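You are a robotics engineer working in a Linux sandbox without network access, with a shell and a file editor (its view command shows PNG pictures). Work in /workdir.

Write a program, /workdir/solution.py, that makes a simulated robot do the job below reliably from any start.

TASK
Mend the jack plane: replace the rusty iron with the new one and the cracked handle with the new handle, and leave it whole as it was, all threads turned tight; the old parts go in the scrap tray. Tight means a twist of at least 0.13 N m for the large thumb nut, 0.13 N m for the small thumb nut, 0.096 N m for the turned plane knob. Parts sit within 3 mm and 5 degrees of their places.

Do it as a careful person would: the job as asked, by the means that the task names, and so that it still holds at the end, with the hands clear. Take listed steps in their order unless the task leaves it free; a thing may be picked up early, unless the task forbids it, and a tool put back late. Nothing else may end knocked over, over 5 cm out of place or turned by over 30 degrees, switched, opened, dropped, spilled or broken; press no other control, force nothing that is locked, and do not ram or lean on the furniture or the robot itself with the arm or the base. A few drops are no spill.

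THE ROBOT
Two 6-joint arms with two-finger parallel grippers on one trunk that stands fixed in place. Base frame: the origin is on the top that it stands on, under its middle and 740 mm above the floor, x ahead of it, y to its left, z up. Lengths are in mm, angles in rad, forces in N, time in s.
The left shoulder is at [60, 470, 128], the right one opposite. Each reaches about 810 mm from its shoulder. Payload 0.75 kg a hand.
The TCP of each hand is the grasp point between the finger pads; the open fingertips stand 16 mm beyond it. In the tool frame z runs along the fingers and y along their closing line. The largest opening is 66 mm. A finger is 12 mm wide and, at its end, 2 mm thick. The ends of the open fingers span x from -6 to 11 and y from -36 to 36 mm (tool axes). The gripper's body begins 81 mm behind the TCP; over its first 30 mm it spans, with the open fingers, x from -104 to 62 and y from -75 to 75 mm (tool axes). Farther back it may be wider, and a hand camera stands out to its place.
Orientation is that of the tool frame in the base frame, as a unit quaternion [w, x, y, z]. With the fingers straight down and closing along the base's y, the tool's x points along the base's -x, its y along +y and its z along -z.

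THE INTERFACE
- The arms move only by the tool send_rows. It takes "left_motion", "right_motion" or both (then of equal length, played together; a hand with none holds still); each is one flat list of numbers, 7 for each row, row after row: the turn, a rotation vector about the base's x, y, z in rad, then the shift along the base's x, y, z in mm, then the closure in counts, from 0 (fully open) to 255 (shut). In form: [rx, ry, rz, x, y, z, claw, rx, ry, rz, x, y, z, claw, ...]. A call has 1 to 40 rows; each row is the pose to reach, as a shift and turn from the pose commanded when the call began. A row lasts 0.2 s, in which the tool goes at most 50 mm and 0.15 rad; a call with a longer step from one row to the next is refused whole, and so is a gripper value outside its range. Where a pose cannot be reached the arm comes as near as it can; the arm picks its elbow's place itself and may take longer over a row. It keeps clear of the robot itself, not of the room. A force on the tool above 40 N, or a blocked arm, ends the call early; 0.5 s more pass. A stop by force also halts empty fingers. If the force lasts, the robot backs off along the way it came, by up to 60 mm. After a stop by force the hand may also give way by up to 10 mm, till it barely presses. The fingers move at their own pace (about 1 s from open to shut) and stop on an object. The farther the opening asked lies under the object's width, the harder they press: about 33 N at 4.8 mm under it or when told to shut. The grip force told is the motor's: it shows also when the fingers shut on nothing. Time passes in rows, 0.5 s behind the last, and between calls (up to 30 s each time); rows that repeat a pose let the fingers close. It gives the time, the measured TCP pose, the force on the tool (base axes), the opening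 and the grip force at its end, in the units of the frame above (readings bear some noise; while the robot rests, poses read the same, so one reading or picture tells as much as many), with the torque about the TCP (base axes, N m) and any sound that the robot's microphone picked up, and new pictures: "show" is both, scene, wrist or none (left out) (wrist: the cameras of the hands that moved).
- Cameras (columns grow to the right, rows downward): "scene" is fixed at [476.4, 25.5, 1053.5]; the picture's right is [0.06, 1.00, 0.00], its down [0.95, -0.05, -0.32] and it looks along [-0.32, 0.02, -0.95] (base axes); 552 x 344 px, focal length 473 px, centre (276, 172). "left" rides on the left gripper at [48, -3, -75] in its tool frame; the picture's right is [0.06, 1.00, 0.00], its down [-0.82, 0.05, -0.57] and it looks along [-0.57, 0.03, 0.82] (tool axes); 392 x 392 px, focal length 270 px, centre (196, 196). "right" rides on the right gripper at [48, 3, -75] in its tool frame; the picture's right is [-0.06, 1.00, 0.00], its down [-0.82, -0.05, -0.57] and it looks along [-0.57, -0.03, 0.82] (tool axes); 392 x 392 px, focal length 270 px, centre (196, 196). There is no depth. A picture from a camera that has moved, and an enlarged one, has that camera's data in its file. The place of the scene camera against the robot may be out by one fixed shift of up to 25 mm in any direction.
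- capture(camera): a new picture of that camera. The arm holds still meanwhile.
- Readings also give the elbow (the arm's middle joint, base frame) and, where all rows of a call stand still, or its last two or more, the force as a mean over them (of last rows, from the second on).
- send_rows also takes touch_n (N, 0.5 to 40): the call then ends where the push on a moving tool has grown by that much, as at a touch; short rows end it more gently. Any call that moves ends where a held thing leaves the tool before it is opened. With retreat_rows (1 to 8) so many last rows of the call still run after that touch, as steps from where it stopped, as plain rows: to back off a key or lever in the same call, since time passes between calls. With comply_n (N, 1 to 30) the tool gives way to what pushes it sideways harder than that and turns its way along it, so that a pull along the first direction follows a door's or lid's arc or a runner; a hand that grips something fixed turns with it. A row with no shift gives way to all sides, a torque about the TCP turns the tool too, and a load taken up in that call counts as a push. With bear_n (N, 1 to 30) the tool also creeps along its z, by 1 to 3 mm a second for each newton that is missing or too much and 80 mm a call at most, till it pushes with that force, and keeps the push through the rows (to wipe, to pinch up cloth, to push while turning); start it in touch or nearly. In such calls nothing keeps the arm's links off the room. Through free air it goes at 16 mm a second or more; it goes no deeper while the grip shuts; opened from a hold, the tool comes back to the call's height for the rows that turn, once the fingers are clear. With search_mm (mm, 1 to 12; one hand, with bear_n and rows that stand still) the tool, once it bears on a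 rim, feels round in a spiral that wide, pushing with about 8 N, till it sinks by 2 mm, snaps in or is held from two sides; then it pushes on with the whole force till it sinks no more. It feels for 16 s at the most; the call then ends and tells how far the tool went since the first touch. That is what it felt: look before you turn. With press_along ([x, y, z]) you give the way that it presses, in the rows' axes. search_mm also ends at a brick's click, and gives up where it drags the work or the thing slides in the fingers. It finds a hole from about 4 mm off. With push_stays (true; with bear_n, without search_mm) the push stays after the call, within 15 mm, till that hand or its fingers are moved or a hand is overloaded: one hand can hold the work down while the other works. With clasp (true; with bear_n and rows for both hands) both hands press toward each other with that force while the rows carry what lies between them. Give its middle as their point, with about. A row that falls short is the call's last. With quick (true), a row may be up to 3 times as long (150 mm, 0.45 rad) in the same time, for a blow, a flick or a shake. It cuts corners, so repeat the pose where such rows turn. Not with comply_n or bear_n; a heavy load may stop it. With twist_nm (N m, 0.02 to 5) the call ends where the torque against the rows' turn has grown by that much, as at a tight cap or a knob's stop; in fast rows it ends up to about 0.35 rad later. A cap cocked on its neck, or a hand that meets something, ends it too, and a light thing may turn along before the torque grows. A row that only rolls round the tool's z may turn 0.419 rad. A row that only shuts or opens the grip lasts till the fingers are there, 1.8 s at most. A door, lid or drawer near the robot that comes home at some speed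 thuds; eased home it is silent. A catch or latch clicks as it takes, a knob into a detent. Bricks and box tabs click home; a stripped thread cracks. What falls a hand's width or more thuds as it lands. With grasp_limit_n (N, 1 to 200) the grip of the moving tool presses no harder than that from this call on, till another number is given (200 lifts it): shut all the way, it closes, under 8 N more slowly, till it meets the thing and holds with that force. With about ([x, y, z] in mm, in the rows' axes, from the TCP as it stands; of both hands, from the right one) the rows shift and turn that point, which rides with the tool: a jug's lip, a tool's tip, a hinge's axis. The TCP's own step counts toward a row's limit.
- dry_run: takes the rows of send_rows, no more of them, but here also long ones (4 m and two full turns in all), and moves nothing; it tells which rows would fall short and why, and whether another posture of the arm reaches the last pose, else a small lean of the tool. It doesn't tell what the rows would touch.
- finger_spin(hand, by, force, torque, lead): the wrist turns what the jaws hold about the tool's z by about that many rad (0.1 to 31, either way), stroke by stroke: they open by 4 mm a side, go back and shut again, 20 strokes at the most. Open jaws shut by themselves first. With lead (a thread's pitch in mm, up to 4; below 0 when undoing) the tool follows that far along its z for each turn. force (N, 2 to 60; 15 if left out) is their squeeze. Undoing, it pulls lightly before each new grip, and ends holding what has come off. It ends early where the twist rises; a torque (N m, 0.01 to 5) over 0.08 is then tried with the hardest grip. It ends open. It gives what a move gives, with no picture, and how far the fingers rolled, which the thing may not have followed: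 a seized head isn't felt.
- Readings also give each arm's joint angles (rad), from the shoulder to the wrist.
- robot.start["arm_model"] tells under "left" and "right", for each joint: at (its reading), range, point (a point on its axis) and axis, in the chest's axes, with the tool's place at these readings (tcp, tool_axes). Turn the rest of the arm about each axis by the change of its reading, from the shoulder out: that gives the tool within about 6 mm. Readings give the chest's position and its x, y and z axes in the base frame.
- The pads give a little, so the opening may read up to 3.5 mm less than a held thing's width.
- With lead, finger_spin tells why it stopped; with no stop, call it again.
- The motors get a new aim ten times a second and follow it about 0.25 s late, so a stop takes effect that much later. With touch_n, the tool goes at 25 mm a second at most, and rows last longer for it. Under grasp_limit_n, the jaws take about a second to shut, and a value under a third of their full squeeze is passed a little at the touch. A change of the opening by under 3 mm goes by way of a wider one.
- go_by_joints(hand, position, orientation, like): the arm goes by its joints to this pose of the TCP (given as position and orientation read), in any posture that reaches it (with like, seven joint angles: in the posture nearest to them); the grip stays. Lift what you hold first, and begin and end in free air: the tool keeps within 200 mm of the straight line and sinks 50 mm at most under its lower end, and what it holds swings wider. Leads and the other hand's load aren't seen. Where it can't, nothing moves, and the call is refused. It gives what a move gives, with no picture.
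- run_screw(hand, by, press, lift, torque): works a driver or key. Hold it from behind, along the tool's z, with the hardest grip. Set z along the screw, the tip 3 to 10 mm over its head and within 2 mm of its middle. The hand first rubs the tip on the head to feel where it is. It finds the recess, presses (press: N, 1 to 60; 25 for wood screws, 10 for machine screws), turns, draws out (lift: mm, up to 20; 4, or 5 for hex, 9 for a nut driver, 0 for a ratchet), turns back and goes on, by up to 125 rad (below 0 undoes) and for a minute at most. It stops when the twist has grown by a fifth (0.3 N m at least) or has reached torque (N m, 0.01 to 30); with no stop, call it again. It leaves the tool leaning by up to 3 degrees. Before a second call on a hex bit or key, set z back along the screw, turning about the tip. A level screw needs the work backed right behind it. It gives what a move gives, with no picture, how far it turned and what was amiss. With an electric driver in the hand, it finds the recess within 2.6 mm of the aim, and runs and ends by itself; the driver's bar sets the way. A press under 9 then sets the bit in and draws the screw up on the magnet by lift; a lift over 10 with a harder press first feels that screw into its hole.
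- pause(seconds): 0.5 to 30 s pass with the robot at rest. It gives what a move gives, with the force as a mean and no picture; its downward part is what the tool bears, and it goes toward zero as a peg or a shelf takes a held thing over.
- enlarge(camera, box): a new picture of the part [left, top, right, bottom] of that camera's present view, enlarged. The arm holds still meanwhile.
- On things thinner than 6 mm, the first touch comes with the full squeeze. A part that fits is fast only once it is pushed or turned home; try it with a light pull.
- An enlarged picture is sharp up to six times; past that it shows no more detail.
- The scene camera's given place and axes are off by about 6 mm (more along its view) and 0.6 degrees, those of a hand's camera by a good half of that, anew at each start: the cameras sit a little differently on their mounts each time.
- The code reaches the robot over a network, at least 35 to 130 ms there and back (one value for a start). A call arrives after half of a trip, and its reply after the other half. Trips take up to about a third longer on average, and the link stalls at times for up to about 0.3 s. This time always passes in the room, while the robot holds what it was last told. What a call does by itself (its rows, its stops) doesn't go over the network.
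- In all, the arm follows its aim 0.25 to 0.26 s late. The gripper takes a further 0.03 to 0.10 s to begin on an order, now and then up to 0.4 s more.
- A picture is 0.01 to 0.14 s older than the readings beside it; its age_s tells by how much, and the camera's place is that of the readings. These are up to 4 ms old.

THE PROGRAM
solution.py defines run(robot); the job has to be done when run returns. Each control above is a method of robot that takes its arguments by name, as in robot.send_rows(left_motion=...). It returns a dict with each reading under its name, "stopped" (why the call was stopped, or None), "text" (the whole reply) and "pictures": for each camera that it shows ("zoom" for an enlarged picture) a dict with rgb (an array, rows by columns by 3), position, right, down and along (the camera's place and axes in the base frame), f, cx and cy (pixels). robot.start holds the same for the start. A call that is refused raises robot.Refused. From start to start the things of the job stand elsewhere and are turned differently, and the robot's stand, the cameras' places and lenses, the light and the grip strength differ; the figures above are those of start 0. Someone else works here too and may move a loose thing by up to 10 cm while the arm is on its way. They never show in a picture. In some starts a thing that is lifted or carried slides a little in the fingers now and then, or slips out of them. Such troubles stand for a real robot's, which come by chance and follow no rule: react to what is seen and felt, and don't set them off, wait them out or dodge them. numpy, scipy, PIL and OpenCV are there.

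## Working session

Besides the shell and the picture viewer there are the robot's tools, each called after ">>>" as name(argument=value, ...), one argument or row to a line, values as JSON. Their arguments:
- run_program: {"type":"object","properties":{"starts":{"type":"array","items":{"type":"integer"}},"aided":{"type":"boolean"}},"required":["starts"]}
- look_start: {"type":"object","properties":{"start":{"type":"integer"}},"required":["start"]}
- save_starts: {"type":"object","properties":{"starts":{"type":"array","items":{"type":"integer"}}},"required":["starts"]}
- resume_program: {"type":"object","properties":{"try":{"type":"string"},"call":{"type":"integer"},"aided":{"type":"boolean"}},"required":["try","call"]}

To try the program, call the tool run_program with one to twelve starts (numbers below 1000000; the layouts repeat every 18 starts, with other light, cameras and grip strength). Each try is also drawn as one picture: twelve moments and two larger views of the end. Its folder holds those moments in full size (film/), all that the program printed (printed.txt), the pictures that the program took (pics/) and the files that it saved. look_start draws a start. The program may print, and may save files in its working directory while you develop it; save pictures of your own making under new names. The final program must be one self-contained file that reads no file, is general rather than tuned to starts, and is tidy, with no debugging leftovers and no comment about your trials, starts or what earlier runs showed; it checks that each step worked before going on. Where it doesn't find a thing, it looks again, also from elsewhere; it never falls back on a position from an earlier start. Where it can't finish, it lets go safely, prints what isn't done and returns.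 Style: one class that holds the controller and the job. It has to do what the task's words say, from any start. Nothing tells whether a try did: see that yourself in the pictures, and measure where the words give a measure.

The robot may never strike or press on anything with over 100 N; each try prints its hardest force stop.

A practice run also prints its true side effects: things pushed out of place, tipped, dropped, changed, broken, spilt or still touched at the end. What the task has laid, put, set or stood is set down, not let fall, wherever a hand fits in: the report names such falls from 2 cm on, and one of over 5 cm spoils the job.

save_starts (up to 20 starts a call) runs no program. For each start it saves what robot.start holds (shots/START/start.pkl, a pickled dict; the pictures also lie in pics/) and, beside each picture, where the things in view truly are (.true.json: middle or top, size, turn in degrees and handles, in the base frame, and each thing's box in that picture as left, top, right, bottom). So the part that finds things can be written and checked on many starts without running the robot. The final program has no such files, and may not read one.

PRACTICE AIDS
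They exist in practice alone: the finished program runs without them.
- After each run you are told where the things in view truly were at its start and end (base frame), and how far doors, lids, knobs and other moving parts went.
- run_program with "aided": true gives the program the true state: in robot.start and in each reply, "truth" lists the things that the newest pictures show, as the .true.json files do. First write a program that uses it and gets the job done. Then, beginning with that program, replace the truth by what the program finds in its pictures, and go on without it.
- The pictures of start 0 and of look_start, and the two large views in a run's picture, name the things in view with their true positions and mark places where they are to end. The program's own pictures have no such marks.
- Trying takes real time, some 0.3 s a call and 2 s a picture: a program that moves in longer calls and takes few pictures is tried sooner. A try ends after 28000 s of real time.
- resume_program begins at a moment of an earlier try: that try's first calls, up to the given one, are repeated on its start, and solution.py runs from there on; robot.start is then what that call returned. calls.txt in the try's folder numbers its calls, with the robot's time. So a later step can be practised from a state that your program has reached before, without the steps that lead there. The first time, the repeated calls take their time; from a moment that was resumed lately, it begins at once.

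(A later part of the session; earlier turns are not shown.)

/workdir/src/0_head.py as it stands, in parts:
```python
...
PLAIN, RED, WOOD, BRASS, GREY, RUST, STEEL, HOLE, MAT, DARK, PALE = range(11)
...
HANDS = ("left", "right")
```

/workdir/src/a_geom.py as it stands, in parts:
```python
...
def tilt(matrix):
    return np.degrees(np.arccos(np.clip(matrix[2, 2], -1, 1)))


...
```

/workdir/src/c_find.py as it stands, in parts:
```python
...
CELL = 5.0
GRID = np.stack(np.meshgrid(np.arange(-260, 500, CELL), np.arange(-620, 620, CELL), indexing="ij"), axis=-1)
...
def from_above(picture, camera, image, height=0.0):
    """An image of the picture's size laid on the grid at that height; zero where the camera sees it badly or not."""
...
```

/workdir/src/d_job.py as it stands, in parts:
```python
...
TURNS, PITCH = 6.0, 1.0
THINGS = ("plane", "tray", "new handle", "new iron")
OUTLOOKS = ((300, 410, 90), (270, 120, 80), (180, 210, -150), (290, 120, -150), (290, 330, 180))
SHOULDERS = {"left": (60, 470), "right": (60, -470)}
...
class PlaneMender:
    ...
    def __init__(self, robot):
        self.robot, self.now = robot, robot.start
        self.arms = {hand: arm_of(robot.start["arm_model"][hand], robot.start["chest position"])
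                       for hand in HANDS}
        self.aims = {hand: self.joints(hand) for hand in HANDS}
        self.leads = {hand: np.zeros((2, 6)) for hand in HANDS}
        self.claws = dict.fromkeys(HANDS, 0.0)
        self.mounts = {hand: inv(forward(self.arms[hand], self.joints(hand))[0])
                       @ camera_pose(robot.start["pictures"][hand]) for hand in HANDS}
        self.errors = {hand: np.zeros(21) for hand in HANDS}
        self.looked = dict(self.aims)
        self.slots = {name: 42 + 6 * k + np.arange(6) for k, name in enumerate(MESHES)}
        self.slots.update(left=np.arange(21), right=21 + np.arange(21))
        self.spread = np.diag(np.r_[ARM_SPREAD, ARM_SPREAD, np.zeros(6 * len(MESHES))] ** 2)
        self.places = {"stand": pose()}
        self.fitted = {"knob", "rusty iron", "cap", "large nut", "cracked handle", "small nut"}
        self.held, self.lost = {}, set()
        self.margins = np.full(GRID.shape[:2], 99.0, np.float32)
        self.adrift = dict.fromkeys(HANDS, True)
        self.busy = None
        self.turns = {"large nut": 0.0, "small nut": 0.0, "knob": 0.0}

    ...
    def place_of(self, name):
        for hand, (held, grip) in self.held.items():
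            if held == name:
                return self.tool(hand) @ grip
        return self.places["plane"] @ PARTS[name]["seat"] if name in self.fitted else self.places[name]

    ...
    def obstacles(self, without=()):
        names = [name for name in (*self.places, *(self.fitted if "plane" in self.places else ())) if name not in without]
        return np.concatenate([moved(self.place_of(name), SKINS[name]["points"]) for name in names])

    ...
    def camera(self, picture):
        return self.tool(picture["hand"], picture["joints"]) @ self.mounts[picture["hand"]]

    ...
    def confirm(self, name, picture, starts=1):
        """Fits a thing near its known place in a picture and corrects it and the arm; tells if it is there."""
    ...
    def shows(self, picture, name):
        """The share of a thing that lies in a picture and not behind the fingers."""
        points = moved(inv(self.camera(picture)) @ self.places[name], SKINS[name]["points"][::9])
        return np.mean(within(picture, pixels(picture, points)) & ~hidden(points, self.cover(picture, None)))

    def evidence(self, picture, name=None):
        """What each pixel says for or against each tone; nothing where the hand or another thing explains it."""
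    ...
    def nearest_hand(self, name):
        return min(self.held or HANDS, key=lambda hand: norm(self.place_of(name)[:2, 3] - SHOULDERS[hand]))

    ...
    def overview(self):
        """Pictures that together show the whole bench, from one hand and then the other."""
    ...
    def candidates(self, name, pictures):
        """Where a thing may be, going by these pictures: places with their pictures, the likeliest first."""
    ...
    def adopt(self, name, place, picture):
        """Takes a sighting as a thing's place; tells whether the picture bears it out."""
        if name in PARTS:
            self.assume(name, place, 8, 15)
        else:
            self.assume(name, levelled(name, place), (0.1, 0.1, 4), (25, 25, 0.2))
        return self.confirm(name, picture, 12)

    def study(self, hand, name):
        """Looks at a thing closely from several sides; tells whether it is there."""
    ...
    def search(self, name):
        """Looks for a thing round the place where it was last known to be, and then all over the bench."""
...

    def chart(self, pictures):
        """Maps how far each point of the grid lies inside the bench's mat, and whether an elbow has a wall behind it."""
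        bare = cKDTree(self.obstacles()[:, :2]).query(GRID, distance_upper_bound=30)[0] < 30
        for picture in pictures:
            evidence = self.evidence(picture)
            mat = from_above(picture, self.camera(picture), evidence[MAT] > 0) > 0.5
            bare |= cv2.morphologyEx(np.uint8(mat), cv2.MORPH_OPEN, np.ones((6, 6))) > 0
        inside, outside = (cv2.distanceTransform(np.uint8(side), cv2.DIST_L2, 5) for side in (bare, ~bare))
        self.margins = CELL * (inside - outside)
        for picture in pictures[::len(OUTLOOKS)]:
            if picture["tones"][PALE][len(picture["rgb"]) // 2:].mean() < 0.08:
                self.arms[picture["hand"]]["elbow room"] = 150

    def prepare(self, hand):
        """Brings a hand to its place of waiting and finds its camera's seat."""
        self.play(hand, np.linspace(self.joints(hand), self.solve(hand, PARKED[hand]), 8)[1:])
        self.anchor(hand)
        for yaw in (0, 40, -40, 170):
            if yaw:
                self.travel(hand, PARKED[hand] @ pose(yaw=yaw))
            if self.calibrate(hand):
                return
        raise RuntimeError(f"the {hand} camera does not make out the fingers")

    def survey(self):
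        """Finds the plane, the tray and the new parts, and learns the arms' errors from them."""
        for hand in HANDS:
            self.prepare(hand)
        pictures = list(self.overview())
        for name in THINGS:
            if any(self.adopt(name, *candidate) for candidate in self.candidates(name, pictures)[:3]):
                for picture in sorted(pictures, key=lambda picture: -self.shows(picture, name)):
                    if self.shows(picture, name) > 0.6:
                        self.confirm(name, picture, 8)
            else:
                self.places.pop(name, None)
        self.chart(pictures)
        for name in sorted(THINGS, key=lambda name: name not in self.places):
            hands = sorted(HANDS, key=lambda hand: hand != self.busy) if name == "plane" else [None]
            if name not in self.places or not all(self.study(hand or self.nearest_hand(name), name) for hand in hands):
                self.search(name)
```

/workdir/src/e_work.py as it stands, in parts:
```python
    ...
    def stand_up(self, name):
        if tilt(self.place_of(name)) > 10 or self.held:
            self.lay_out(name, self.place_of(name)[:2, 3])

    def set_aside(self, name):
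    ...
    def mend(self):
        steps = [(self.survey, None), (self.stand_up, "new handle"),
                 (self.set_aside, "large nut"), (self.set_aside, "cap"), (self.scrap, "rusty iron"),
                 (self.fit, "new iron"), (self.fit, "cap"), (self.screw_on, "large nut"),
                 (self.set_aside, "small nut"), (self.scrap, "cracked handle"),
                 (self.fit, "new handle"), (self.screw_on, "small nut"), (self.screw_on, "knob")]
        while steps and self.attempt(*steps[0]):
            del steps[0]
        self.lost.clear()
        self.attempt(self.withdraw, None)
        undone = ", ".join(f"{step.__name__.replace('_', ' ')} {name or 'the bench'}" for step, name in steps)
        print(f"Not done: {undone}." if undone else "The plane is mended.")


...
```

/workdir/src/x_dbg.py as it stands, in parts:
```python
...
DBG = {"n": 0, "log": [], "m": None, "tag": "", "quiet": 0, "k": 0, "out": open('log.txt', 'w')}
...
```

```bash
cd /workdir; cat src/x_dbg.py t_f.py off.py pl.sh mkresume.py build.sh lib.py
```

```text
# ---- development only
import pickle, time, traceback, builtins, base64
np.set_printoptions(suppress=True, linewidth=200, precision=2)
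DBG = {"n": 0, "log": [], "m": None, "tag": "", "quiet": 0, "k": 0, "out": open('log.txt', 'w')}
def dprint(*a): builtins.print(*a, file=DBG['out'], flush=True)
def print(*a):
    m = DBG['m']; dprint('!!!!', *a); builtins.print(f"[{m.robot.n}]", *a)
    if 'Mishap' in str(a[0]): dprint(''.join(traceback.format_exc().split('\n')[1::1][k] + '\n' for k, l in enumerate(traceback.format_exc().split('\n')[1:]) if 'File' in l and ', in g' not in l).replace('File', '').replace('solution.py', ''))
def ddraw(c, mesh, view, cover, tag, s=2):
    im = cv2.resize(np.ascontiguousarray(c['rgb']), None, fx=s, fy=s, interpolation=cv2.INTER_CUBIC)
    for u, v in (outline(c, mesh, view, cover, 3, 3000)['places'] + .5) * s - .5:
        cv2.circle(im, (int(u * 16), int(v * 16)), 12, (0, 255, 255), -1, cv2.LINE_AA, 4)
    cv2.putText(im, tag, (5, 18), 0, .6, (255, 255, 0), 2)
    cv2.imwrite(f"o{DBG['n']:03d}.jpg", im[..., ::-1]); DBG['n'] += 1
_best_fit = best_fit
def best_fit(picture, mesh, centre, spread, cover=None, starts=1):
    r = _best_fit(picture, mesh, centre, spread, cover, starts); d = step_of(inv(centre) @ r[0])
    if 'candidates' not in DBG['tag']:
        dprint(f"   fit o{DBG['n']:03d} {DBG['tag']} share {r[1]:.2f} step", np.degrees(d[:3]).round(1), d[3:].round(1))
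        ddraw(picture, mesh, r[0], cover, f"{DBG['n']} {DBG['tag']} {r[1]:.2f}")
    return r
class Spy:
    def __init__(s, robot): s.r = robot; s.start = robot.start; s.Refused = robot.Refused; s.n = 0
    def __getattr__(s, k):
        f = getattr(s.r, k)
        def g(**kw):
            r = f(**kw); s.n += 1
            DBG['log'].append((s.n, k, {a: b for a, b in kw.items()}, {a: b for a, b in r.items() if a not in ('pictures',)}))
            odd = [l for l in r['text'].split('\n') if not l.startswith(('left_', 'right_', 'chest', 'time', 'left joints', 'right joints', 'truth', 'picture'))]
            if r.get('stopped') or any('heard' in l or 'leant' in l or 'press' in l for l in odd): dprint(f'  [{s.n}]', k, {a: b for a, b in kw.items() if 'motion' not in a}, 'STOP', ' / '.join(odd)[:300])
            return r
        return g
def wrap(name, show=lambda *a, **k: ''):
    f = getattr(PlaneMender, name)
    def g(self, *a, **k):
        DBG['tag'] = name + ' ' + ' '.join(x for x in a if isinstance(x, str))
        tag = DBG['tag']; n0 = self.robot.n
        r = f(self, *a, **k)
        t = show(self, r, *a, **k)
        if t is not None: dprint(f"[{n0}-{self.robot.n} t{self.now['time']:.0f}]", tag, t)
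        return r
    g.__name__ = name
    setattr(PlaneMender, name, g)
def _miss(self, r, hand, goal, *a, **k):
    g = gap(self.tool(hand), goal)
    return f"at {goal[:3, 3].round(0)} miss {np.degrees(g[:3]).round(1)} {g[3:].round(1)} F {self.now[hand + '_contact_force']} w {self.opening(hand)}"
def _pl(P): return f"{P[:3, 3].round(1)} y{heading(P):.1f} t{tilt(P):.1f}"
TN = {'plane': 'jack plane', 'tray': 'scrap tray', 'new iron': 'new iron', 'new handle': 'new handle', 'cap': 'lever cap', 'large nut': 'large thumb nut', 'small nut': 'small thumb nut', 'rusty iron': 'rusty iron', 'cracked handle': 'cracked handle', 'knob': 'turned plane knob'}
def tru(m, *names):
    return ' | '.join(f"{t['name'][:9]} {t['centre']} {t['yaw']} {t['tilt']}".replace('.0', '') for t in m.now.get('truth', []) if 'centre' in t and t['name'] in [TN.get(n) for n in names])
for _n in ('settle', 'glide', 'travel'): wrap(_n, _miss)
for _n in ('confirm', 'inspect'): wrap(_n, lambda *a, **k: None)
wrap('candidates', lambda m, r, name, *a: ' ; '.join(_pl(c[0]) for c in r[:3]) + ' TRUE ' + tru(m, name))
wrap('study', lambda m, r, hand, name: f"{r} {_pl(m.place_of(name))} fitted {name in m.fitted} TRUE {tru(m, name)}")
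wrap('gauge', lambda m, r, name, *a: 'None' if r is None else _pl(inv(m.places['plane'] @ PARTS[name]['seat']) @ r))
wrap('plan', lambda m, r, *a: 'None' if r is None else f"{r[0]} tool tilt {180 - tilt(m.place_of(a[0]) @ r[1]):.0f} -> {_pl(r[2])}")
wrap('chart', lambda m, r, *a: cv2.imwrite('chart.png', np.uint8(np.clip(128 + m.margins, 0, 255) * (abs(m.margins) > 6))) and str([m.arms[h]['elbow room'] for h in HANDS]))
wrap('look', lambda m, r, hand, name: tru(m, name, DBG.get('part')) + (f" grip {np.degrees(turn_of(inv(DBG['g0']) @ m.held[hand][1])).round(1)} {m.held[hand][1][:3, 3].round(1)} h {m.height(m.held[hand][0]):.1f}" if hand in m.held else ''))
wrap('take', lambda m, r, hand, *a: DBG.update(g0=m.held[hand][1]) or str(m.held[hand][1][:3, 3]))
wrap('tug', lambda m, r, hand: f"{r} F {m.now[hand + '_contact_force']}")
wrap('close', lambda m, r, hand, *a: f"w {m.opening(hand)} G {m.now[hand + '_grasp_force']}")
wrap('roll', lambda m, r, hand, *a, **k: f"{r} j5 {m.joints(hand)[5]:.3f} lag {m.aims[hand][5] - m.joints(hand)[5]:.3f} Tz {m.now[hand + '_torque'][2]} F {m.now[hand + '_contact_force']} turns {m.turns.get(DBG.get('part'), 0):.2f}")
wrap('anchor', lambda m, r, hand: f"{m.tool(hand)[:3, 3]} F {m.now[hand + '_contact_force']}")
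wrap('wrist_for', lambda m, r, *a: f"{r[0]} {r[1]:.1f} {r[2]:.1f}")
def save(m, name):
    pickle.dump((DBG['k'], m.robot.n, {a: b for a, b in m.__dict__.items() if a not in ('robot', 'now')}, DBG.get('g0')), open(name, 'wb'))
_attempt, _recover = PlaneMender.attempt, PlaneMender.recover
def attempt(m, step, name):
    k = DBG['k']
    if k < DBG.get('first', 0) or (k >= globals().get('LAST', 99) and step.__name__ != 'withdraw'): DBG['k'] += 1; return True
    save(m, f'state{k}.pkl'); DBG['part'] = name
    dprint(f'==== {k} {step.__name__} {name} call {m.robot.n} t {m.now["time"]} real {time.strftime("%X")}')
    if DBG.pop('recover', 0): m.recover(name)
    r = _attempt(m, step, name); DBG['k'] += 1
    return r
def recover(m, name):
    save(m, f"state{DBG['k']}r{m.robot.n}.pkl"); dprint('---- recover', name, m.lost); _recover(m, name)
PlaneMender.attempt, PlaneMender.recover = attempt, recover
def run(robot):
    if "STATE" in globals():
        m = PlaneMender.__new__(PlaneMender); m.robot = Spy(robot); m.now = robot.start
        DBG['first'], m.robot.n, d, DBG['g0'] = pickle.loads(base64.b64decode(STATE)); m.__dict__.update(d); DBG['recover'] = globals().get('RECOVER', 0)
    else: m = PlaneMender(Spy(robot))
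    DBG['m'] = m
    try: exp(m) if 'exp' in globals() else m.mend()
    except Exception: builtins.print(traceback.format_exc()[-1500:]); dprint(traceback.format_exc()); save(m, 'crash.pkl')
    pickle.dump(DBG['log'], open('log.pkl', 'wb'))
from off import *
import sys
from multiprocessing import Pool
TN={'plane':'jack plane','tray':'scrap tray','new iron':'new iron','new handle':'new handle'}
MID={'plane':(0,0,54),'tray':(0,0,14),'new iron':(0,0,0),'new handle':(0,0,47)}
def load(s):
    d,views,tr=pickle.load(open(f'runs/023_start{s}/survey.pkl','rb')); tr={t['name']:t for t in tr}
    m=PlaneMender.__new__(PlaneMender); m.__dict__.update(d); m.fitted={"knob", "rusty iron", "cap", "large nut", "cracked handle", "small nut"}
    m.arms=m.chains; m.lost=set(); m.margins=np.full(GRID.shape[:2],99,np.float32)
    pics=[]
    for k,(h,m.now,pic) in enumerate(views): pics.append(dict(pic,hand=h,joints=m.joints(h),opening=m.opening(h),k=k))
    return m,pics,tr
def desc(n,P,t):
    c=moved(P,MID[n])-t['centre']; dy=(heading(P)-t['yaw']+180)%360-180
    if n=='tray': dy=(dy+90)%180-90
    return '%s(%d,%d,%d y%d t%d)'%(n[-6:],*c,dy,tilt(P)-t['tilt'])
def one(s):
    m,pics,tr=load(s); t0=time.time()
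    m.prepare=lambda h:0; m.overview=lambda:pics; m.study=lambda *a:True; m.search=lambda n:print(s,'SEARCH',n)
    m.survey()
    pickle.dump({a:b for a,b in m.__dict__.items() if not callable(b)},open(f'/tmp/m{s}.pkl','wb'))
    im=np.dstack([np.uint8(np.clip(128+m.margins,0,255)*(abs(m.margins)>6))]*3)
    for p in m.obstacles(): 
        r,c=((p[:2]-GRID[0,0])/CELL).round().astype(int)
        if 0<=r<im.shape[0] and 0<=c<im.shape[1]: im[r,c]=(255,120,0)
    return f"{s} {time.time()-t0:.0f}s "+' '.join(desc(n,m.places[n],tr[TN[n]]) for n in TN if n in m.places)+' pale '+' '.join('%.2f'%p['tones'][PALE][196:].mean() for p in pics[::5]),im
if __name__=='__main__':
    R=Pool(2).map(one,[int(a) for a in sys.argv[1:]] or (54,55,56,57,58,59,60,61,62,64,65,69))
    for o,_ in R: print(o)
    dev.sheet('/tmp/m1.png',[r[1] for r in R],4)
exec(open('/workdir/solution.py').read().split('# ---- development only')[0])
import pickle, time, glob, dev
np.set_printoptions(suppress=True, linewidth=200, precision=2)
def state(run, k):
    k, n, d, g = pickle.load(open(f'/workdir/runs/{run}/state{k}.pkl', 'rb'))
    m = PlaneMender.__new__(PlaneMender); m.__dict__.update(d)
    m.now = [r for r in pickle.load(open(f'/workdir/runs/{run}/log.pkl', 'rb')) if r[0] <= n and 'time' in r[3] and 'left_position' in r[3]][-1][3]
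    return m
def shots(run):
    """(call, hand, reply, picture file) for each logged hand picture"""
    L = [(n, 'left' if 'left_motion' in kw else 'right', r) for n, k, kw, r in pickle.load(open(f'/workdir/runs/{run}/log.pkl', 'rb')) if kw.get('show') == 'wrist']
    fs = sorted((f for f in glob.glob(f'/workdir/runs/{run}/pics/*.png') if f.endswith(('left.png', 'right.png'))), key=lambda f: int(f.split('/')[-1].split('_')[0]))
    return [(*l, f) for l, f in zip(L, fs[-len(L):])]
def draw(c, mesh, view, cover=None, s=2, im=None, col=(0, 255, 255)):
    if im is None: im = cv2.resize(c['rgb'], None, fx=s, fy=s, interpolation=cv2.INTER_CUBIC)
    for u, v in (outline(c, mesh, view, cover, 3, 3000)['places'] + .5) * s - .5: cv2.circle(im, (int(u * 16), int(v * 16)), 12, col, -1, cv2.LINE_AA, 4)
    return im
#!/bin/bash
# pl.sh RUN FROMSTEP [grep -v pattern]: compact log
awk -v s="==== $2 " 'index($0,s)==1{f=1} f' runs/$1/log.txt | grep -v '^ *\.\?$' | sed -E 's/ +/ /g; s/\[ /[/g; s/ \]/]/g; s/ sd .*//; s/(left|right) //; s/\.0\b//g' | grep -vE "${3:-XXXX}" | cut -c1-${4:-190}
import sys,pickle,base64
b=open(f'runs/{sys.argv[1]}/state{sys.argv[2]}.pkl','rb').read()
open('src/x_state.py','w').write(f'STATE = {base64.b64encode(b)!r}\n'+(f'LAST = {sys.argv[3]}\n' if len(sys.argv)>3 else '')+('RECOVER = 1\n' if 'r' in sys.argv[2] else ''))
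print('call',pickle.loads(b)[1])
#!/bin/bash
# build.sh [dev files...]: concatenates the sources; extra files are appended for development
cd /workdir; cat src/0_head.py src/a_geom.py src/b_parts.py $(ls src/c_find.py 2>/dev/null) src/d_job.py src/e_work.py "$@" > solution.py; python3 -m py_compile solution.py && wc -l solution.py
for _f in ('0_head','a_geom','b_parts','c_find'):
    import os
    if os.path.exists(f'/workdir/src/{_f}.py'): exec(open(f'/workdir/src/{_f}.py').read())
from dev import *
def draw(c,mesh,view,cover=None,s=2,im=None,col=(0,255,255)):
    if im is None: im=cv2.resize(c['rgb'],None,fx=s,fy=s,interpolation=cv2.INTER_CUBIC)
    for u,v in (outline(c,mesh,view,cover,3,3000)['places']+.5)*s-.5: cv2.circle(im,(int(u*16),int(v*16)),12,col,-1,cv2.LINE_AA,4)
    return im
```

View /tmp/m1.png

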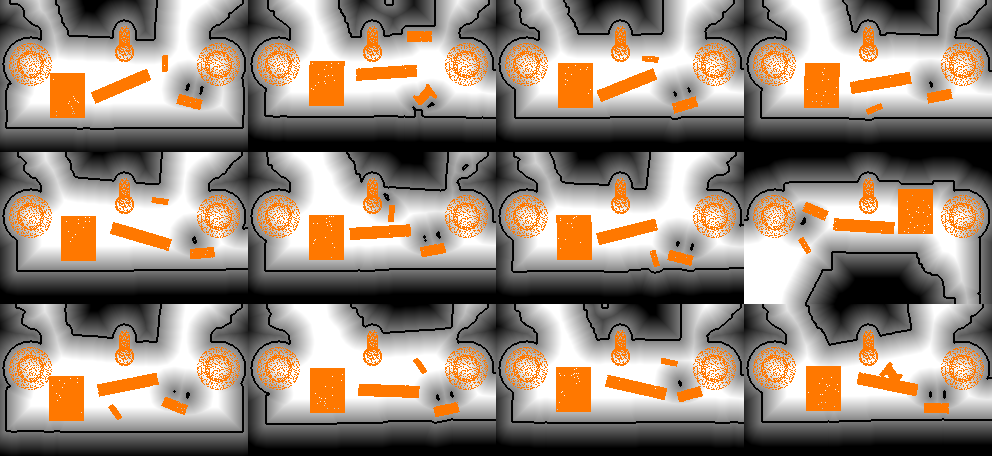

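```bash
cd /workdir; ls runs/023_start55/pics | head -40; cat dev.py | head -50
```

```text
000_left.json
000_left.png
000_right.json
000_right.png
000_scene.json
000_scene.png
004_left.json
004_left.png
007_left.json
007_left.png
009_left.json
009_left.png
014_right.json
014_right.png
016_right.json
016_right.png
019_right.json
019_right.png
022_left.json
022_left.png
024_left.json
024_left.png
028_left.json
028_left.png
031_left.json
031_left.png
033_left.json
033_left.png
039_right.json
039_right.png
041_right.json
041_right.png
045_right.json
045_right.png
048_right.json
048_right.png
050_right.json
050_right.png
import json, numpy as np, cv2, glob, pickle
from scipy.spatial.transform import Rotation as Rot
np.set_printoptions(suppress=True,linewidth=200,precision=2)
def load(png):
    c=json.load(open(png[:-4]+'.json'))
    for k in ('position','right','down','along'): c[k]=np.array(c[k],float)
    c['rgb']=cv2.imread(png)[...,::-1].copy(); return c
def truth(i):
    return {o['name']:o for o in json.load(open(f'/workdir/shots/{i%18}/pics/000_scene.true.json'))['things']}
def pose_of(o,z=0):
    T=np.eye(4); T[:3,:3]=Rot.from_euler('z',o['yaw'],degrees=True).as_matrix(); T[:3,3]=[*o['centre'][:2],z]; return T
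def camT(c):
    T=np.eye(4); T[:3,:3]=Rot.from_matrix(np.array([c['right'],c['down'],c['along']]).T).as_matrix(); T[:3,3]=c['position']; return T
def proj(c,M,P):
    Q=np.asarray(P,float)@M[:3,:3].T+M[:3,3]
    return np.stack([c['cx']+c['f']*Q[...,0]/Q[...,2]-.5,c['cy']+c['f']*Q[...,1]/Q[...,2]-.5],-1)
def rectify(c,M,axis,val,ar,br,s=6,grid=10):
    a=np.arange(ar[0],ar[1],1/s); b=np.arange(br[1],br[0],-1/s); A,B=np.meshgrid(a,b); V=np.full_like(A,val)
    P=np.stack({'y':(A,V,B),'z':(A,B,V),'x':(V,A,B)}[axis],-1); uv=proj(c,M,P).astype(np.float32)
    im=cv2.remap(c['rgb'],uv[...,0],uv[...,1],cv2.INTER_CUBIC)
    for x in range(int(np.ceil(ar[0]/grid))*grid,ar[1],grid):
        for y in range(int(np.ceil(br[0]/grid))*grid,br[1],grid):
            cv2.drawMarker(im,(int((x-ar[0])*s),int((br[1]-y)*s)),(0,255,255),cv2.MARKER_CROSS,5)
        cv2.putText(im,str(x),(int((x-ar[0])*s)-8,10),0,.35,(255,255,0))
    for y in range(int(np.ceil(br[0]/grid))*grid,br[1],grid): cv2.putText(im,str(y),(0,int((br[1]-y)*s)+4),0,.35,(255,255,0))
    return im
def sheet(path,ims,n):
    w=max(i.shape[1] for i in ims); rows=[]
    for k in range(0,len(ims),n):
        r=ims[k:k+n]; h=max(i.shape[0] for i in r); row=np.zeros((h,w*n,3),np.uint8)
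        for j,i in enumerate(r): row[:i.shape[0],j*w:j*w+i.shape[1]]=i
        rows.append(row)
    cv2.imwrite(path,np.vstack(rows)[...,::-1])
```

```bash
cd /workdir; python3 - <<'E'
import re
p='src/d_job.py'; s=open(p).read()
s=s.replace('''THINGS = ("plane", "tray", "new handle", "new iron")\n''','')
s=s.replace('''        self.margins = np.full(GRID.shape[:2], 99.0, np.float32)
''','''        self.pictures, self.bare = [], np.zeros(GRID.shape[:2], bool)
        self.margins = np.full(GRID.shape[:2], 99.0, np.float32)
''')
a=s.index('    def chart(self'); b=s.index('    def prepare(self')
s=s[:a]+'''    def sight(self, name):
        """Looks for a thing in the pictures of the whole bench."""
        if any(self.adopt(name, *candidate) for candidate in self.candidates(name, self.pictures)[:3]):
            for picture in sorted(self.pictures, key=lambda picture: -self.shows(picture, name)):
                if self.shows(picture, name) > 0.6:
                    self.confirm(name, picture, 8)
        else:
            self.places.pop(name, None)

    def chart(self):
        """Maps how far each point of the grid lies inside the bench's mat, and if an elbow has a wall behind it."""
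        self.bare |= cKDTree(self.obstacles()[:, :2]).query(GRID, distance_upper_bound=30)[0] < 30
        for picture in self.pictures:
            mat = from_above(picture, self.camera(picture), self.evidence(picture)[MAT] > 0) > 0.5
            self.bare |= cv2.morphologyEx(np.uint8(mat), cv2.MORPH_OPEN, np.ones((6, 6))) > 0
        inside, outside = (cv2.distanceTransform(np.uint8(side), cv2.DIST_L2, 5) for side in (self.bare, ~self.bare))
        self.margins = CELL * (inside - outside)
        for picture in self.pictures[::len(OUTLOOKS)]:
            if picture["tones"][PALE][len(picture["rgb"]) // 2:].mean() < 0.15:
                self.arms[picture["hand"]]["elbow room"] = 150

'''+s[b:]
a=s.index('    def survey(self')
s=s[:a]+'''    def locate(self, *names):
        """Finds things in the pictures of the whole bench and then looks at each of them closely."""
        self.pictures = self.pictures or list(self.overview())
        for name in names:
            self.sight(name)
        self.chart()
        for name in sorted(names, key=lambda name: name not in self.places):
            hands = sorted(HANDS, key=lambda hand: hand != self.busy) if name == "plane" else [None]
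            if name not in self.places or not all(self.study(hand or self.nearest_hand(name), name) for hand in hands):
                self.search(name)
        self.chart()

    def survey(self):
        """Finds the plane, the tray and the new handle, and learns the arms' errors from them."""
        for hand in HANDS:
            self.prepare(hand)
        self.pictures = []
        self.locate("plane", "tray", "new handle")
'''
open(p,'w').write(s)
p='src/e_work.py'; s=open(p).read()
s=s.replace('''        if tilt(self.place_of(name)) > 10 or self.held:
            self.lay_out''','''        if tilt(self.place_of(name)) > 10 or self.held:
            self.pictures = []
            self.lay_out''')
s=s.replace('''(self.stand_up, "new handle"),
''','''(self.stand_up, "new handle"), (self.locate, "new iron"),
''')
open(p,'w').write(s)
p='src/x_dbg.py'; s=open(p).read()
s=s.replace("if a not in ('robot', 'now')}","if a not in ('robot', 'now')} | ({'pictures': []} if DBG['k'] > 2 else {'pictures': [{a: b for a, b in p.items() if a not in ('soft', 'tones')} for p in m.pictures]})")
open(p,'w').write(s)
p='t_f.py'; s=open(p).read()
s=s.replace("m.lost=set();","m.lost=set(); m.bare=np.zeros(GRID.shape[:2],bool);").replace("    m.survey()\n","    m.survey(); m.locate('new iron'); m.pictures=[]\n")
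open(p,'w').write(s)
E
grep -n "self.lost = {" src/e_work.py; ./build.sh src/x_dbg.py; time python3 t_f.py 55 69 59 61
```

```text
420:            self.lost = {"plane", name} - self.fitted
1740 solution.py
55 33s plane(-1,3,0 y-1 t0) tray(-4,1,0 y0 t0) w iron(-334,-19,29 y-29 t3) handle(-1,2,1 y0 t0) pale 0.00 0.67
69 38s plane(0,3,0 y0 t0) tray(0,3,0 y0 t0) w iron(-3,4,-1 y0 t1) handle(-2,2,-2 y0 t0) pale 0.02 0.72
59 35s plane(2,3,0 y0 t0) tray(3,1,0 y0 t0) w iron(1,4,3 y0 t0) handle(5,6,2 y0 t0) pale 0.03 0.73
61 34s plane(-2,0,0 y0 t0) tray(-4,3,0 y0 t0) w iron(-2,0,0 y0 t0) handle(-2,0,0 y0 t0) pale 0.59 0.03
real	1m11.653s
user	2m18.406s
sys	0m0.707s
```

>>> run_program(
  starts=[72,73,77,79,87,74],
  aided=true,
)

```text
start 72: the program ran to its end; ended at 679 s after 288 calls; force stops 0; side effects: none; picture: runs/024_start72/film.png
truly, at the start (base frame, mm): jack plane middle [164.0, -20.0, 54.0], turned 113.0 degrees; new iron middle [243.0, 322.0, 14.0], turned 75.0 degrees; lever cap middle [173.0, -41.0, 26.0], turned 113.0 degrees; new handle middle [52.0, 199.0, 47.0], turned -3.0 degrees; turned plane knob middle [212.0, -130.0, 32.0], turned 113.0 degrees; large thumb nut middle [171.0, -35.0, 50.0], turned 113.0 degrees; small thumb nut middle [126.0, 70.0, 107.0], turned 113.0 degrees; rusty iron middle [171.0, -35.0, 16.0], turned 113.0 degrees; cracked handle middle [126.0, 70.0, 53.0], turned 113.0 degrees; scrap top [210.0, -280.0, 4.0], turned 90.0 degrees; scrap tray middle [210.0, -280.0, 14.0], turned 90.0 degrees; iron rest middle [214.0, 330.0, 6.0], turned 75.0 degrees
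truly, at the end (base frame, mm): jack plane middle [158.0, -52.0, 54.0], turned 79.0 degrees; new iron middle [243.0, 322.0, 14.0], turned 75.0 degrees; lever cap middle [154.0, -74.0, 26.0], turned 79.0 degrees; new handle middle [52.0, 199.0, 47.0], turned -3.0 degrees; turned plane knob middle [135.0, -169.0, 32.0], turned 79.0 degrees; large thumb nut middle [155.0, -67.0, 50.0], turned 32.0 degrees; small thumb nut middle [177.0, 44.0, 107.0], turned 79.0 degrees; rusty iron middle [155.0, -68.0, 16.0], turned 79.0 degrees; cracked handle middle [177.0, 44.0, 53.0], turned 79.0 degrees; scrap top [209.0, -301.0, 4.0], turned 94.0 degrees; iron rest middle [214.0, 330.0, 6.0], turned 75.0 degrees; scrap tray middle [209.0, -301.0, 14.0], turned 94.0 degrees
[98] Mishap: the plane is not where it was.
[122] Mishap: the plane is not where it was.
[145] Mishap: the plane is not where it was.
[173] Mishap: the plane is not where it was.
[206] Mishap: the right arm stopped in row 13 (right hand): the held thing left the tool; the commanded pose is now the measured one.
[248] Mishap: the right arm stopped in row 7 (right hand): the held thing left the tool; the commanded pose is now the measured one.
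[287] Mishap: the right arm stopped in row 14 (right hand): the held thing left the tool; the commanded pose is now the measured one.
[288] Not done: set aside large nut, set aside cap, scrap rusty iron, fit new iron, fit cap, screw on large nut, set aside small nut, scrap cracked handle, fit new handle, screw on small nut, screw on knob.

start 73: the program ran to its end; ended at 737 s after 286 calls; force stops 0; side effects: pl tote is still touched; picture: runs/024_start73/film.png
truly, at the start (base frame, mm): jack plane middle [103.0, 66.0, 54.0], turned 95.0 degrees; new iron middle [254.0, 254.0, 14.0], turned 120.0 degrees; lever cap middle [105.0, 43.0, 26.0], turned 95.0 degrees; new handle middle [218.0, 258.0, 28.0], turned -143.0 degrees; turned plane knob middle [113.0, -54.0, 32.0], turned 95.0 degrees; large thumb nut middle [104.0, 50.0, 50.0], turned 95.0 degrees; small thumb nut middle [95.0, 163.0, 107.0], turned 95.0 degrees; rusty iron middle [104.0, 49.0, 16.0], turned 95.0 degrees; cracked handle middle [95.0, 163.0, 53.0], turned 95.0 degrees; scrap top [160.0, -230.0, 4.0], turned 90.0 degrees; iron rest middle [228.0, 239.0, 6.0], turned 120.0 degrees; scrap tray middle [160.0, -230.0, 14.0], turned 90.0 degrees
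truly, at the end (base frame, mm): jack plane middle [103.0, 66.0, 54.0], turned 95.0 degrees; new iron middle [254.0, 254.0, 14.0], turned 120.0 degrees; lever cap middle [105.0, 43.0, 26.0], turned 95.0 degrees; new handle middle [307.0, 429.0, 304.0], turned 78.0 degrees; turned plane knob middle [113.0, -54.0, 32.0], turned 95.0 degrees; large thumb nut middle [104.0, 50.0, 50.0], turned 95.0 degrees; small thumb nut middle [95.0, 163.0, 107.0], turned 95.0 degrees; rusty iron middle [104.0, 49.0, 16.0], turned 95.0 degrees; cracked handle middle [95.0, 163.0, 53.0], turned 95.0 degrees; scrap top [160.0, -230.0, 4.0], turned 90.0 degrees; iron rest middle [228.0, 239.0, 6.0], turned 120.0 degrees; scrap tray middle [160.0, -230.0, 14.0], turned 90.0 degrees
[85] Mishap: the fingers missed the new handle.
[120] Mishap: the fingers missed the new handle.
[153] Mishap: the fingers missed the new handle.
[186] Mishap: the fingers missed the new handle.
[219] Mishap: the fingers missed the new handle.
[251] Mishap: the fingers missed the new handle.
[284] Mishap: the fingers missed the new handle.
[286] Not done: stand up new handle, locate new iron, set aside large nut, set aside cap, scrap rusty iron, fit new iron, fit cap, screw on large nut, set aside small nut, scrap cracked handle, fit new handle, screw on small nut, screw on knob.

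start 77: the program ran to its end; ended at 1368 s after 567 calls; force stops 0; side effects: pl tote old is still touched; picture: runs/024_start77/film.png
truly, at the start (base frame, mm): jack plane middle [136.0, 35.0, 54.0], turned 94.0 degrees; new iron middle [227.0, 298.0, 14.0], turned 101.0 degrees; lever cap middle [137.0, 12.0, 26.0], turned 94.0 degrees; new handle middle [39.0, 89.0, 47.0], turned 176.0 degrees; turned plane knob middle [144.0, -85.0, 32.0], turned 94.0 degrees; large thumb nut middle [137.0, 19.0, 50.0], turned 94.0 degrees; small thumb nut middle [130.0, 132.0, 107.0], turned 94.0 degrees; rusty iron middle [137.0, 18.0, 16.0], turned 94.0 degrees; cracked handle middle [130.0, 132.0, 53.0], turned 94.0 degrees; iron rest middle [197.0, 293.0, 6.0], turned 101.0 degrees; scrap tray middle [160.0, -230.0, 14.0], turned 90.0 degrees
truly, at the end (base frame, mm): jack plane middle [141.0, 60.0, 54.0], turned 93.0 degrees; new iron middle [142.0, 42.0, 16.0], turned 94.0 degrees; lever cap middle [143.0, 37.0, 26.0], turned 93.0 degrees; new handle middle [28.0, 86.0, 47.0], turned 174.0 degrees; turned plane knob middle [149.0, -60.0, 32.0], turned 93.0 degrees; large thumb nut middle [142.0, 44.0, 50.0], turned -125.0 degrees; small thumb nut middle [216.0, 127.0, 7.0], turned 118.0 degrees; rusty iron middle [222.0, -229.0, 6.0], turned -89.0 degrees; cracked handle middle [314.0, 430.0, 301.0], turned -95.0 degrees; scrap top [160.0, -230.0, 4.0], turned 90.0 degrees; iron rest middle [197.0, 293.0, 6.0], turned 101.0 degrees; scrap tray middle [160.0, -230.0, 14.0], turned 90.0 degrees
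[260] Mishap: the left arm stopped in row 14 (left hand): the held thing left the tool; the commanded pose is now the measured one.
[437] Mishap: the fingers missed the cracked handle.
[452] Mishap: the plane is not where it was.
[470] Mishap: the plane is not where it was.
[488] Mishap: the plane is not where it was.
[515] Mishap: the fingers missed the cracked handle.
[539] Mishap: the fingers missed the cracked handle.
[566] Mishap: the fingers missed the cracked handle.
[567] Not done: scrap cracked handle, fit new handle, screw on small nut, screw on knob.

start 79: the program ran to its end; ended at 1135 s after 413 calls; force stops 0; side effects: none; picture: runs/024_start79/film.png
truly, at the start (base frame, mm): jack plane middle [111.0, -23.0, 54.0], turned -94.0 degrees; new iron middle [36.0, -264.0, 14.0], turned -114.0 degrees; lever cap middle [113.0, -1.0, 26.0], turned -94.0 degrees; new handle middle [208.0, -319.0, 47.0], turned 31.0 degrees; turned plane knob middle [120.0, 96.0, 32.0], turned -94.0 degrees; large thumb nut middle [113.0, -7.0, 50.0], turned -94.0 degrees; small thumb nut middle [104.0, -121.0, 107.0], turned -94.0 degrees; rusty iron middle [113.0, -7.0, 16.0], turned -94.0 degrees; cracked handle middle [104.0, -121.0, 53.0], turned -94.0 degrees; scrap top [40.0, 230.0, 4.0], turned -90.0 degrees; plane leaflet middle [333.0, 23.0, 133.0], turned -90.0 degrees; scrap tray middle [40.0, 230.0, 14.0], turned -90.0 degrees; iron rest middle [63.0, -277.0, 6.0], turned -114.0 degrees
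truly, at the end (base frame, mm): jack plane middle [135.0, 20.0, 54.0], turned -100.0 degrees; new iron middle [36.0, -264.0, 14.0], turned -114.0 degrees; lever cap middle [185.0, -197.0, 9.0], turned 136.0 degrees; new handle middle [208.0, -319.0, 47.0], turned 31.0 degrees; turned plane knob middle [156.0, 139.0, 32.0], turned -100.0 degrees; large thumb nut middle [81.0, 104.0, 7.0], turned 20.0 degrees; small thumb nut middle [117.0, -76.0, 107.0], turned -100.0 degrees; rusty iron middle [-28.0, 240.0, 6.0], turned 96.0 degrees; cracked handle middle [117.0, -76.0, 53.0], turned -100.0 degrees; scrap top [32.0, 249.0, 4.0], turned -83.0 degrees; iron rest middle [63.0, -277.0, 6.0], turned -114.0 degrees
[101] Mishap: the plane is not where it was.
[126] Mishap: the plane is not where it was.
[239] Mishap: the tray is not where it was.
[255] Mishap: there is no way to set the new iron down.
[280] Mishap: there is no way to set the new iron down.
[305] Mishap: there is no way to set the new iron down.
[330] Mishap: there is no way to set the new iron down.
[355] Mishap: there is no way to set the new iron down.
[383] Mishap: there is no way to set the new iron down.
[411] Mishap: there is no way to set the new iron down.
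[413] Not done: fit new iron, fit cap, screw on large nut, set aside small nut, scrap cracked handle, fit new handle, screw on small nut, screw on knob.

start 87: the program ran to its end; ended at 549 s after 195 calls; force stops 0; side effects: none; picture: runs/024_start87/film.png
truly, at the start (base frame, mm): jack plane middle [139.0, 92.0, 54.0], turned 78.0 degrees; new iron middle [262.0, 335.0, 14.0], turned 89.0 degrees; lever cap middle [135.0, 70.0, 26.0], turned 78.0 degrees; new handle middle [91.0, 114.0, 30.0], turned 141.0 degrees; turned plane knob middle [115.0, -26.0, 32.0], turned 78.0 degrees; large thumb nut middle [136.0, 76.0, 50.0], turned 78.0 degrees; small thumb nut middle [159.0, 188.0, 107.0], turned 78.0 degrees; rusty iron middle [136.0, 75.0, 16.0], turned 78.0 degrees; scrap top [160.0, -230.0, 4.0], turned 90.0 degrees; iron rest middle [232.0, 336.0, 6.0], turned 89.0 degrees; scrap tray middle [160.0, -230.0, 14.0], turned 90.0 degrees
truly, at the end (base frame, mm): jack plane middle [139.0, 92.0, 54.0], turned 78.0 degrees; lever cap middle [135.0, 70.0, 26.0], turned 78.0 degrees; new handle middle [91.0, 114.0, 30.0], turned 141.0 degrees; turned plane knob middle [115.0, -26.0, 32.0], turned 78.0 degrees; large thumb nut middle [136.0, 76.0, 50.0], turned 78.0 degrees; small thumb nut middle [159.0, 188.0, 107.0], turned 78.0 degrees; rusty iron middle [136.0, 75.0, 16.0], turned 78.0 degrees; cracked handle middle [159.0, 188.0, 53.0], turned 78.0 degrees; scrap top [160.0, -230.0, 4.0], turned 90.0 degrees; scrap tray middle [160.0, -230.0, 14.0], turned 90.0 degrees
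[73] Mishap: there is no way to set the new handle down.
[93] Mishap: there is no way to set the new handle down.
[113] Mishap: there is no way to set the new handle down.
[133] Mishap: there is no way to set the new handle down.
[153] Mishap: there is no way to set the new handle down.
[173] Mishap: there is no way to set the new handle down.
[193] Mishap: there is no way to set the new handle down.
[195] Not done: stand up new handle, locate new iron, set aside large nut, set aside cap, scrap rusty iron, fit new iron, fit cap, screw on large nut, set aside small nut, scrap cracked handle, fit new handle, screw on small nut, screw on knob.

start 74: the program ran to its end; ended at 1279 s after 538 calls; force stops 0; side effects: none; picture: runs/024_start74/film.png
truly, at the start (base frame, mm): jack plane middle [161.0, 28.0, 54.0], turned 111.0 degrees; new iron middle [262.0, 318.0, 14.0], turned 107.0 degrees; lever cap middle [170.0, 7.0, 26.0], turned 111.0 degrees; new handle middle [33.0, 146.0, 47.0], turned -96.0 degrees; turned plane knob middle [205.0, -84.0, 32.0], turned 111.0 degrees; large thumb nut middle [167.0, 13.0, 50.0], turned 111.0 degrees; small thumb nut middle [125.0, 119.0, 107.0], turned 111.0 degrees; rusty iron middle [167.0, 13.0, 16.0], turned 111.0 degrees; cracked handle middle [125.0, 119.0, 53.0], turned 111.0 degrees; scrap top [160.0, -230.0, 4.0], turned 90.0 degrees; iron rest middle [233.0, 309.0, 6.0], turned 107.0 degrees; scrap tray middle [160.0, -230.0, 14.0], turned 90.0 degrees
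truly, at the end (base frame, mm): jack plane middle [157.0, 36.0, 54.0], turned 111.0 degrees; new iron middle [164.0, 21.0, 16.0], turned 112.0 degrees; lever cap middle [165.0, 15.0, 26.0], turned 112.0 degrees; new handle middle [33.0, 146.0, 47.0], turned -96.0 degrees; turned plane knob middle [201.0, -75.0, 32.0], turned 111.0 degrees; large thumb nut middle [163.0, 21.0, 50.0], turned 100.0 degrees; small thumb nut middle [196.0, 177.0, 7.0], turned -166.0 degrees; rusty iron middle [220.0, -231.0, 6.0], turned -90.0 degrees; cracked handle middle [121.0, 128.0, 53.0], turned 114.0 degrees; scrap top [160.0, -230.0, 4.0], turned 90.0 degrees; iron rest middle [233.0, 309.0, 6.0], turned 107.0 degrees; scrap tray middle [160.0, -230.0, 14.0], turned 90.0 degrees
[434] Mishap: the fingers missed the cracked handle.
[451] Mishap: the plane is not where it was.
[468] Mishap: the plane is not where it was.
[485] Mishap: the plane is not where it was.
[503] Mishap: the plane is not where it was.
[520] Mishap: the plane is not where it was.
[537] Mishap: the plane is not where it was.
[538] Not done: scrap cracked handle, fit new handle, screw on small nut, screw on knob.
```

```bash
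cd /workdir; ./pl.sh 024_start72 3 XXXX 170 | head -90
```

```text
==== 3 set_aside large nut call 82 t 255.7 real 18:33:45
[82-82 t256] wrist_for large nut -2.9 2.9
[83-84 t261] travel at [310. 430. 316.] miss [0.1 0.3 0.] [2.6 1.5 -2.5] F [-2, 0.8, -1.6] w 65.8
[83-85 t266] travel at [174. -31. 132.] miss [-0.2 0.1 -0.1] [0.9 -1.3 -1.8] F [0.2, 1.1, 0.5] w 42.7
 fit o032 confirm plane share 0.85 step [-0.1 0.4 0.2] [-2.7 -0.9 -0.8]
[85-86 t267] look plane jack plan [164, -20, 54] 113 0 | large thu [171, -35, 50] 113 0
[86-87 t269] glide at [174. -32. 97.] miss [-0.3 -0. 0.3] [-0.8 1. -1.6] F [0, 1.8, 0.7] w 42.7
[87-87 t269] settle at [174. -32. 97.] miss [-0.3 -0. 0.3] [-0.8 1. -1.6] F [0, 1.8, 0.7] w 42.7
 fit o033 confirm plane share 0.82 step [0. 0.1 0.1] [-0.1 0.6 -0.4]
[87-88 t270] look plane jack plan [164, -20, 54] 113 0 | large thu [171, -35, 50] 113 0
[88-89 t273] glide at [174. -32. 62.] miss [-0.1 0. 0.2] [0.3 -0. 0.1] F [0.3, 0.7, 1] w 42.7
 fit o034 confirm plane share 0.85 step [0.1 0. 0.] [-0.5 0.9 -0.1]
[89-90 t274] look plane jack plan [164, -20, 54] 113 0 | large thu [171, -35, 50] 113 0
[90-93 t278] settle at [173. -32. 62.] miss [-0.2 0. -0.1] [-0.2 -0.4 -0.] F [0.2, 0.7, -1.1] w 42.7
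[93-94 t279] close large nut w 28.3 G 30.5
[94-95 t281] roll True j5 2.890 lag 0.010 Tz 0.15 F [-0.2, -0.8, -2.2] turns 0.00
[96-97 t287] roll True j5 -2.897 lag -0.003 Tz 0 F [-0.1, 1.2, 0.3] turns 0.92
 fit o035 confirm plane share 0.34 step [0. 0.4 -0.3] [-3.7 0.3 0.7]
 fit o036 confirm plane share 0.36 step [0.1 0.3 -0.2] [-3.7 0.4 0.9]
!!!! Mishap: the plane is not where it was.
 "", line 1623, in attempt
 "", line 1537, in set_aside
 "", line 1488, in unscrew
 "", line 1460, in regrip
 "", line 999, in look
---- recover large nut {'plane'}
[98-99 t291] glide at [175. -33. 117.] miss [0.5 -0. -0.1] [1.2 1.6 0.5] F [0, -1.3, -0.8] w 42.3
[100-101 t301] travel at [167. -87. 296.] miss [0.3 0. 0.2] [-0.9 1.1 0.1] F [-0.8, 0.2, -1.3] w 66.1
[102-102 t302] candidates plane [169.3 -21.5 0.6] y105 t0.4 TRUE jack plan [165, -23, 54] 105 0
 fit o037 confirm plane share 0.91 step [-0.1 0.1 0.] [0.2 0. 0.5]
[103-104 t308] travel at [169. -71. 216.] miss [-0.3 0.2 0.] [0.7 1. -2.8] F [1.2, 1.8, 1.3] w 66.1
 fit o038 confirm plane share 0.91 step [-0. 0.1 0.1] [-0.3 0.2 -0.1]
[105-106 t314] travel at [132. -42. 186.] miss [-0.1 0. -0.1] [0.2 0.3 -1.8] F [0, 0.8, 0] w 66.1
 fit o039 confirm plane share 0.79 step [-0.1 -0.1 -0.] [1.3 -0.3 -0.4]
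[107-108 t320] travel at [136. -2. 166.] miss [0.2 -0. 0.1] [-0.3 -0.3 0.7] F [-0.9, 4.5, 1.3] w 66.1
 fit o040 confirm plane share 0.84 step [0.1 0.1 -0.1] [0.3 -0.8 -0.6]
[102-109 t321] study plane True [167.7 -19.6 0.] y105 t0 fitted False TRUE jack plan [165, -23, 54] 105 0
[109-109 t321] wrist_for large nut -2.9 2.9
[110-111 t326] travel at [172. -35. 132.] miss [-0. 0.1 0.2] [-0.7 1. -2.1] F [-0.5, 1.7, 0.3] w 43
 fit o041 confirm plane share 0.87 step [-0.1 0. 0.2] [-0.1 0.5 0.9]
[111-112 t326] look plane jack plan [165, -23, 54] 105 0 | large thu [169, -39, 50] 68 0
[112-113 t329] glide at [171. -36. 97.] miss [0.1 -0.1 0.2] [-0.7 0.1 -0.2] F [-0.9, -1.2, -1.1] w 43
[113-113 t329] settle at [171. -36. 97.] miss [0.1 -0.1 0.2] [-0.7 0.1 -0.2] F [-0.9, -1.2, -1.1] w 43
 fit o042 confirm plane share 0.84 step [-0.1 0. -0.] [-0.7 0.4 -0.3]
[113-114 t330] look plane jack plan [165, -23, 54] 105 0 | large thu [169, -39, 50] 68 0
[114-115 t332] glide at [171. -36. 62.] miss [0.1 0. 0.1] [-0.5 -0.3 -2.1] F [-0.3, -0.8, -0.2] w 43
 fit o043 confirm plane share 0.78 step [-0.1 -0.1 0.1] [-0. -0.1 -0.1]
[115-116 t333] look plane jack plan [165, -23, 54] 105 0 | large thu [169, -39, 50] 68 0
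[116-117 t334] settle at [171. -37. 62.] miss [0.2 -0.2 -0.] [-0.4 -0.4 -0.1] F [-0.8, -0.5, -0.9] w 43
[117-118 t336] close large nut w 27.9 G 29.5
[118-119 t337] roll True j5 2.873 lag 0.027 Tz 0.36 F [-1.2, -1.5, -0.3] turns 0.92
[120-121 t342] roll True j5 -2.897 lag -0.003 Tz 0.03 F [-0.6, -1.6, -1.1] turns 1.85
 fit o044 confirm plane share 0.33 step [0.2 0.5 -0.3] [-5.7 -0.8 0.]
 fit o045 confirm plane share 0.35 step [0.1 0.4 -0.3] [-5.2 -1.3 0.8]
!!!! Mishap: the plane is not where it was.
 "", line 1623, in attempt
 "", line 1537, in set_aside
 "", line 1488, in unscrew
 "", line 1460, in regrip
 "", line 999, in look
---- recover large nut {'plane'}
[122-123 t346] glide at [172. -37. 119.] miss [0.2 -0.1 0.1] [-0.6 0.7 0.4] F [0.9, 1.9, 0.2] w 42.3
[124-125 t357] travel at [167. -91. 296.] miss [0. -0.2 0.] [-0.8 1.6 -0.3] F [-0.8, -3, -4] w 65.9
[126-126 t358] candidates plane [169.1 -26.8 0.2] y96.8 t0.2 TRUE jack plan [169, -29, 54] 97 0
 fit o046 confirm plane share 0.91 step [0.1 0.1 0.] [0.1 -0. 0.1]
[127-128 t363] travel at [170. -76. 216.] miss [-0.1 -0. 0.] [0.6 -1.8 -3.4] F [0, 0.9, 1.5] w 65.9
 fit o047 confirm plane share 0.90 step [0.1 -0.1 -0.] [-0.2 0.2 0.3]
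[129-130 t368] travel at [133. -47. 186.] miss [-0.1 -0. 0.1] [-0.6 1.3 -0.6] F [0.6, 2.1, 1.2] w 65.9
 fit o048 confirm plane share 0.80 step [-0.2 -0. -0.] [1. -0.3 -0.3]
[131-132 t374] travel at [138. -7. 166.] miss [0.1 -0.2 -0.2] [-0.4 1.1 -0.7] F [-0.3, -1.3, -0.9] w 65.9
 fit o049 confirm plane share 0.81 step [0.2 0.1 -0.1] [0.3 -0.5 0.3]
[126-133 t375] study plane True [170.6 -25.3 0.] y96.6 t0 fitted False TRUE jack plan [169, -29, 54] 97 0
[133-133 t375] wrist_for large nut -2.9 2.9
[134-135 t379] travel at [172. -41. 133.] miss [0.4 -0.1 0.2] [0.7 1. 1.8] F [-0.4, -2.1, -1] w 43.2
 fit o050 confirm plane share 0.87 step [-0. 0.1 0.1] [-0.6 -0.2 -0.4]
[135-136 t380] look plane jack plan [169, -29, 54] 97 0 | large thu [170, -44, 50] 54 0
[136-137 t382] glide at [173. -42. 98.] miss [-0.2 0. 0.3] [-0.3 -0.4 -2.2] F [-1, -0.3, -1] w 43.2
[137-137 t382] settle at [173. -42. 98.] miss [-0.2 0. 0.3] [-0.3 -0.4 -2.2] F [-1, -0.3, -1] w 43.2
 fit o051 confirm plane share 0.84 step [0. 0.1 0.1] [-0.4 0.1 -0.2]
[137-138 t383] look plane jack plan [169, -29, 54] 97 0 | large thu [170, -44, 50] 54 0
[138-139 t385] glide at [173. -42. 63.] miss [-0.2 -0. -0.1] [-0. -0.6 -1.3] F [-0.9, -0.2, 0] w 43.2
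 fit o052 confirm plane share 0.75 step [-0.1 -0. 0.1] [0.3 0.1 0.1]
[139-140 t386] look plane jack plan [169, -29, 54] 97 0 | large thu [170, -44, 50] 54 0
[140-140 t386] settle at [172. -42. 63.] miss [-0.1 -0. -0.1] [-0.3 -0.4 -1.3] F [-0.7, -0.4, -0.9] w 43.2
[140-141 t387] close large nut w 28.2 G 30.4
[141-142 t388] roll True j5 2.885 lag 0.015 Tz 0.17 F [-0.3, 5.8, 0.8] turns 1.85
[143-144 t394] roll True j5 -2.899 lag -0.001 Tz 0.01 F [-0.3, -0.9, -0.8] turns 2.77
 fit o053 confirm plane share 0.56 step [0.1 0.8 -1.3] [-5.4 -0.2 -0.8]
 fit o054 confirm plane share 0.54 step [0.1 0.8 -1.3] [-5.4 -0.2 -0.8]
!!!! Mishap: the plane is not where it was.
```

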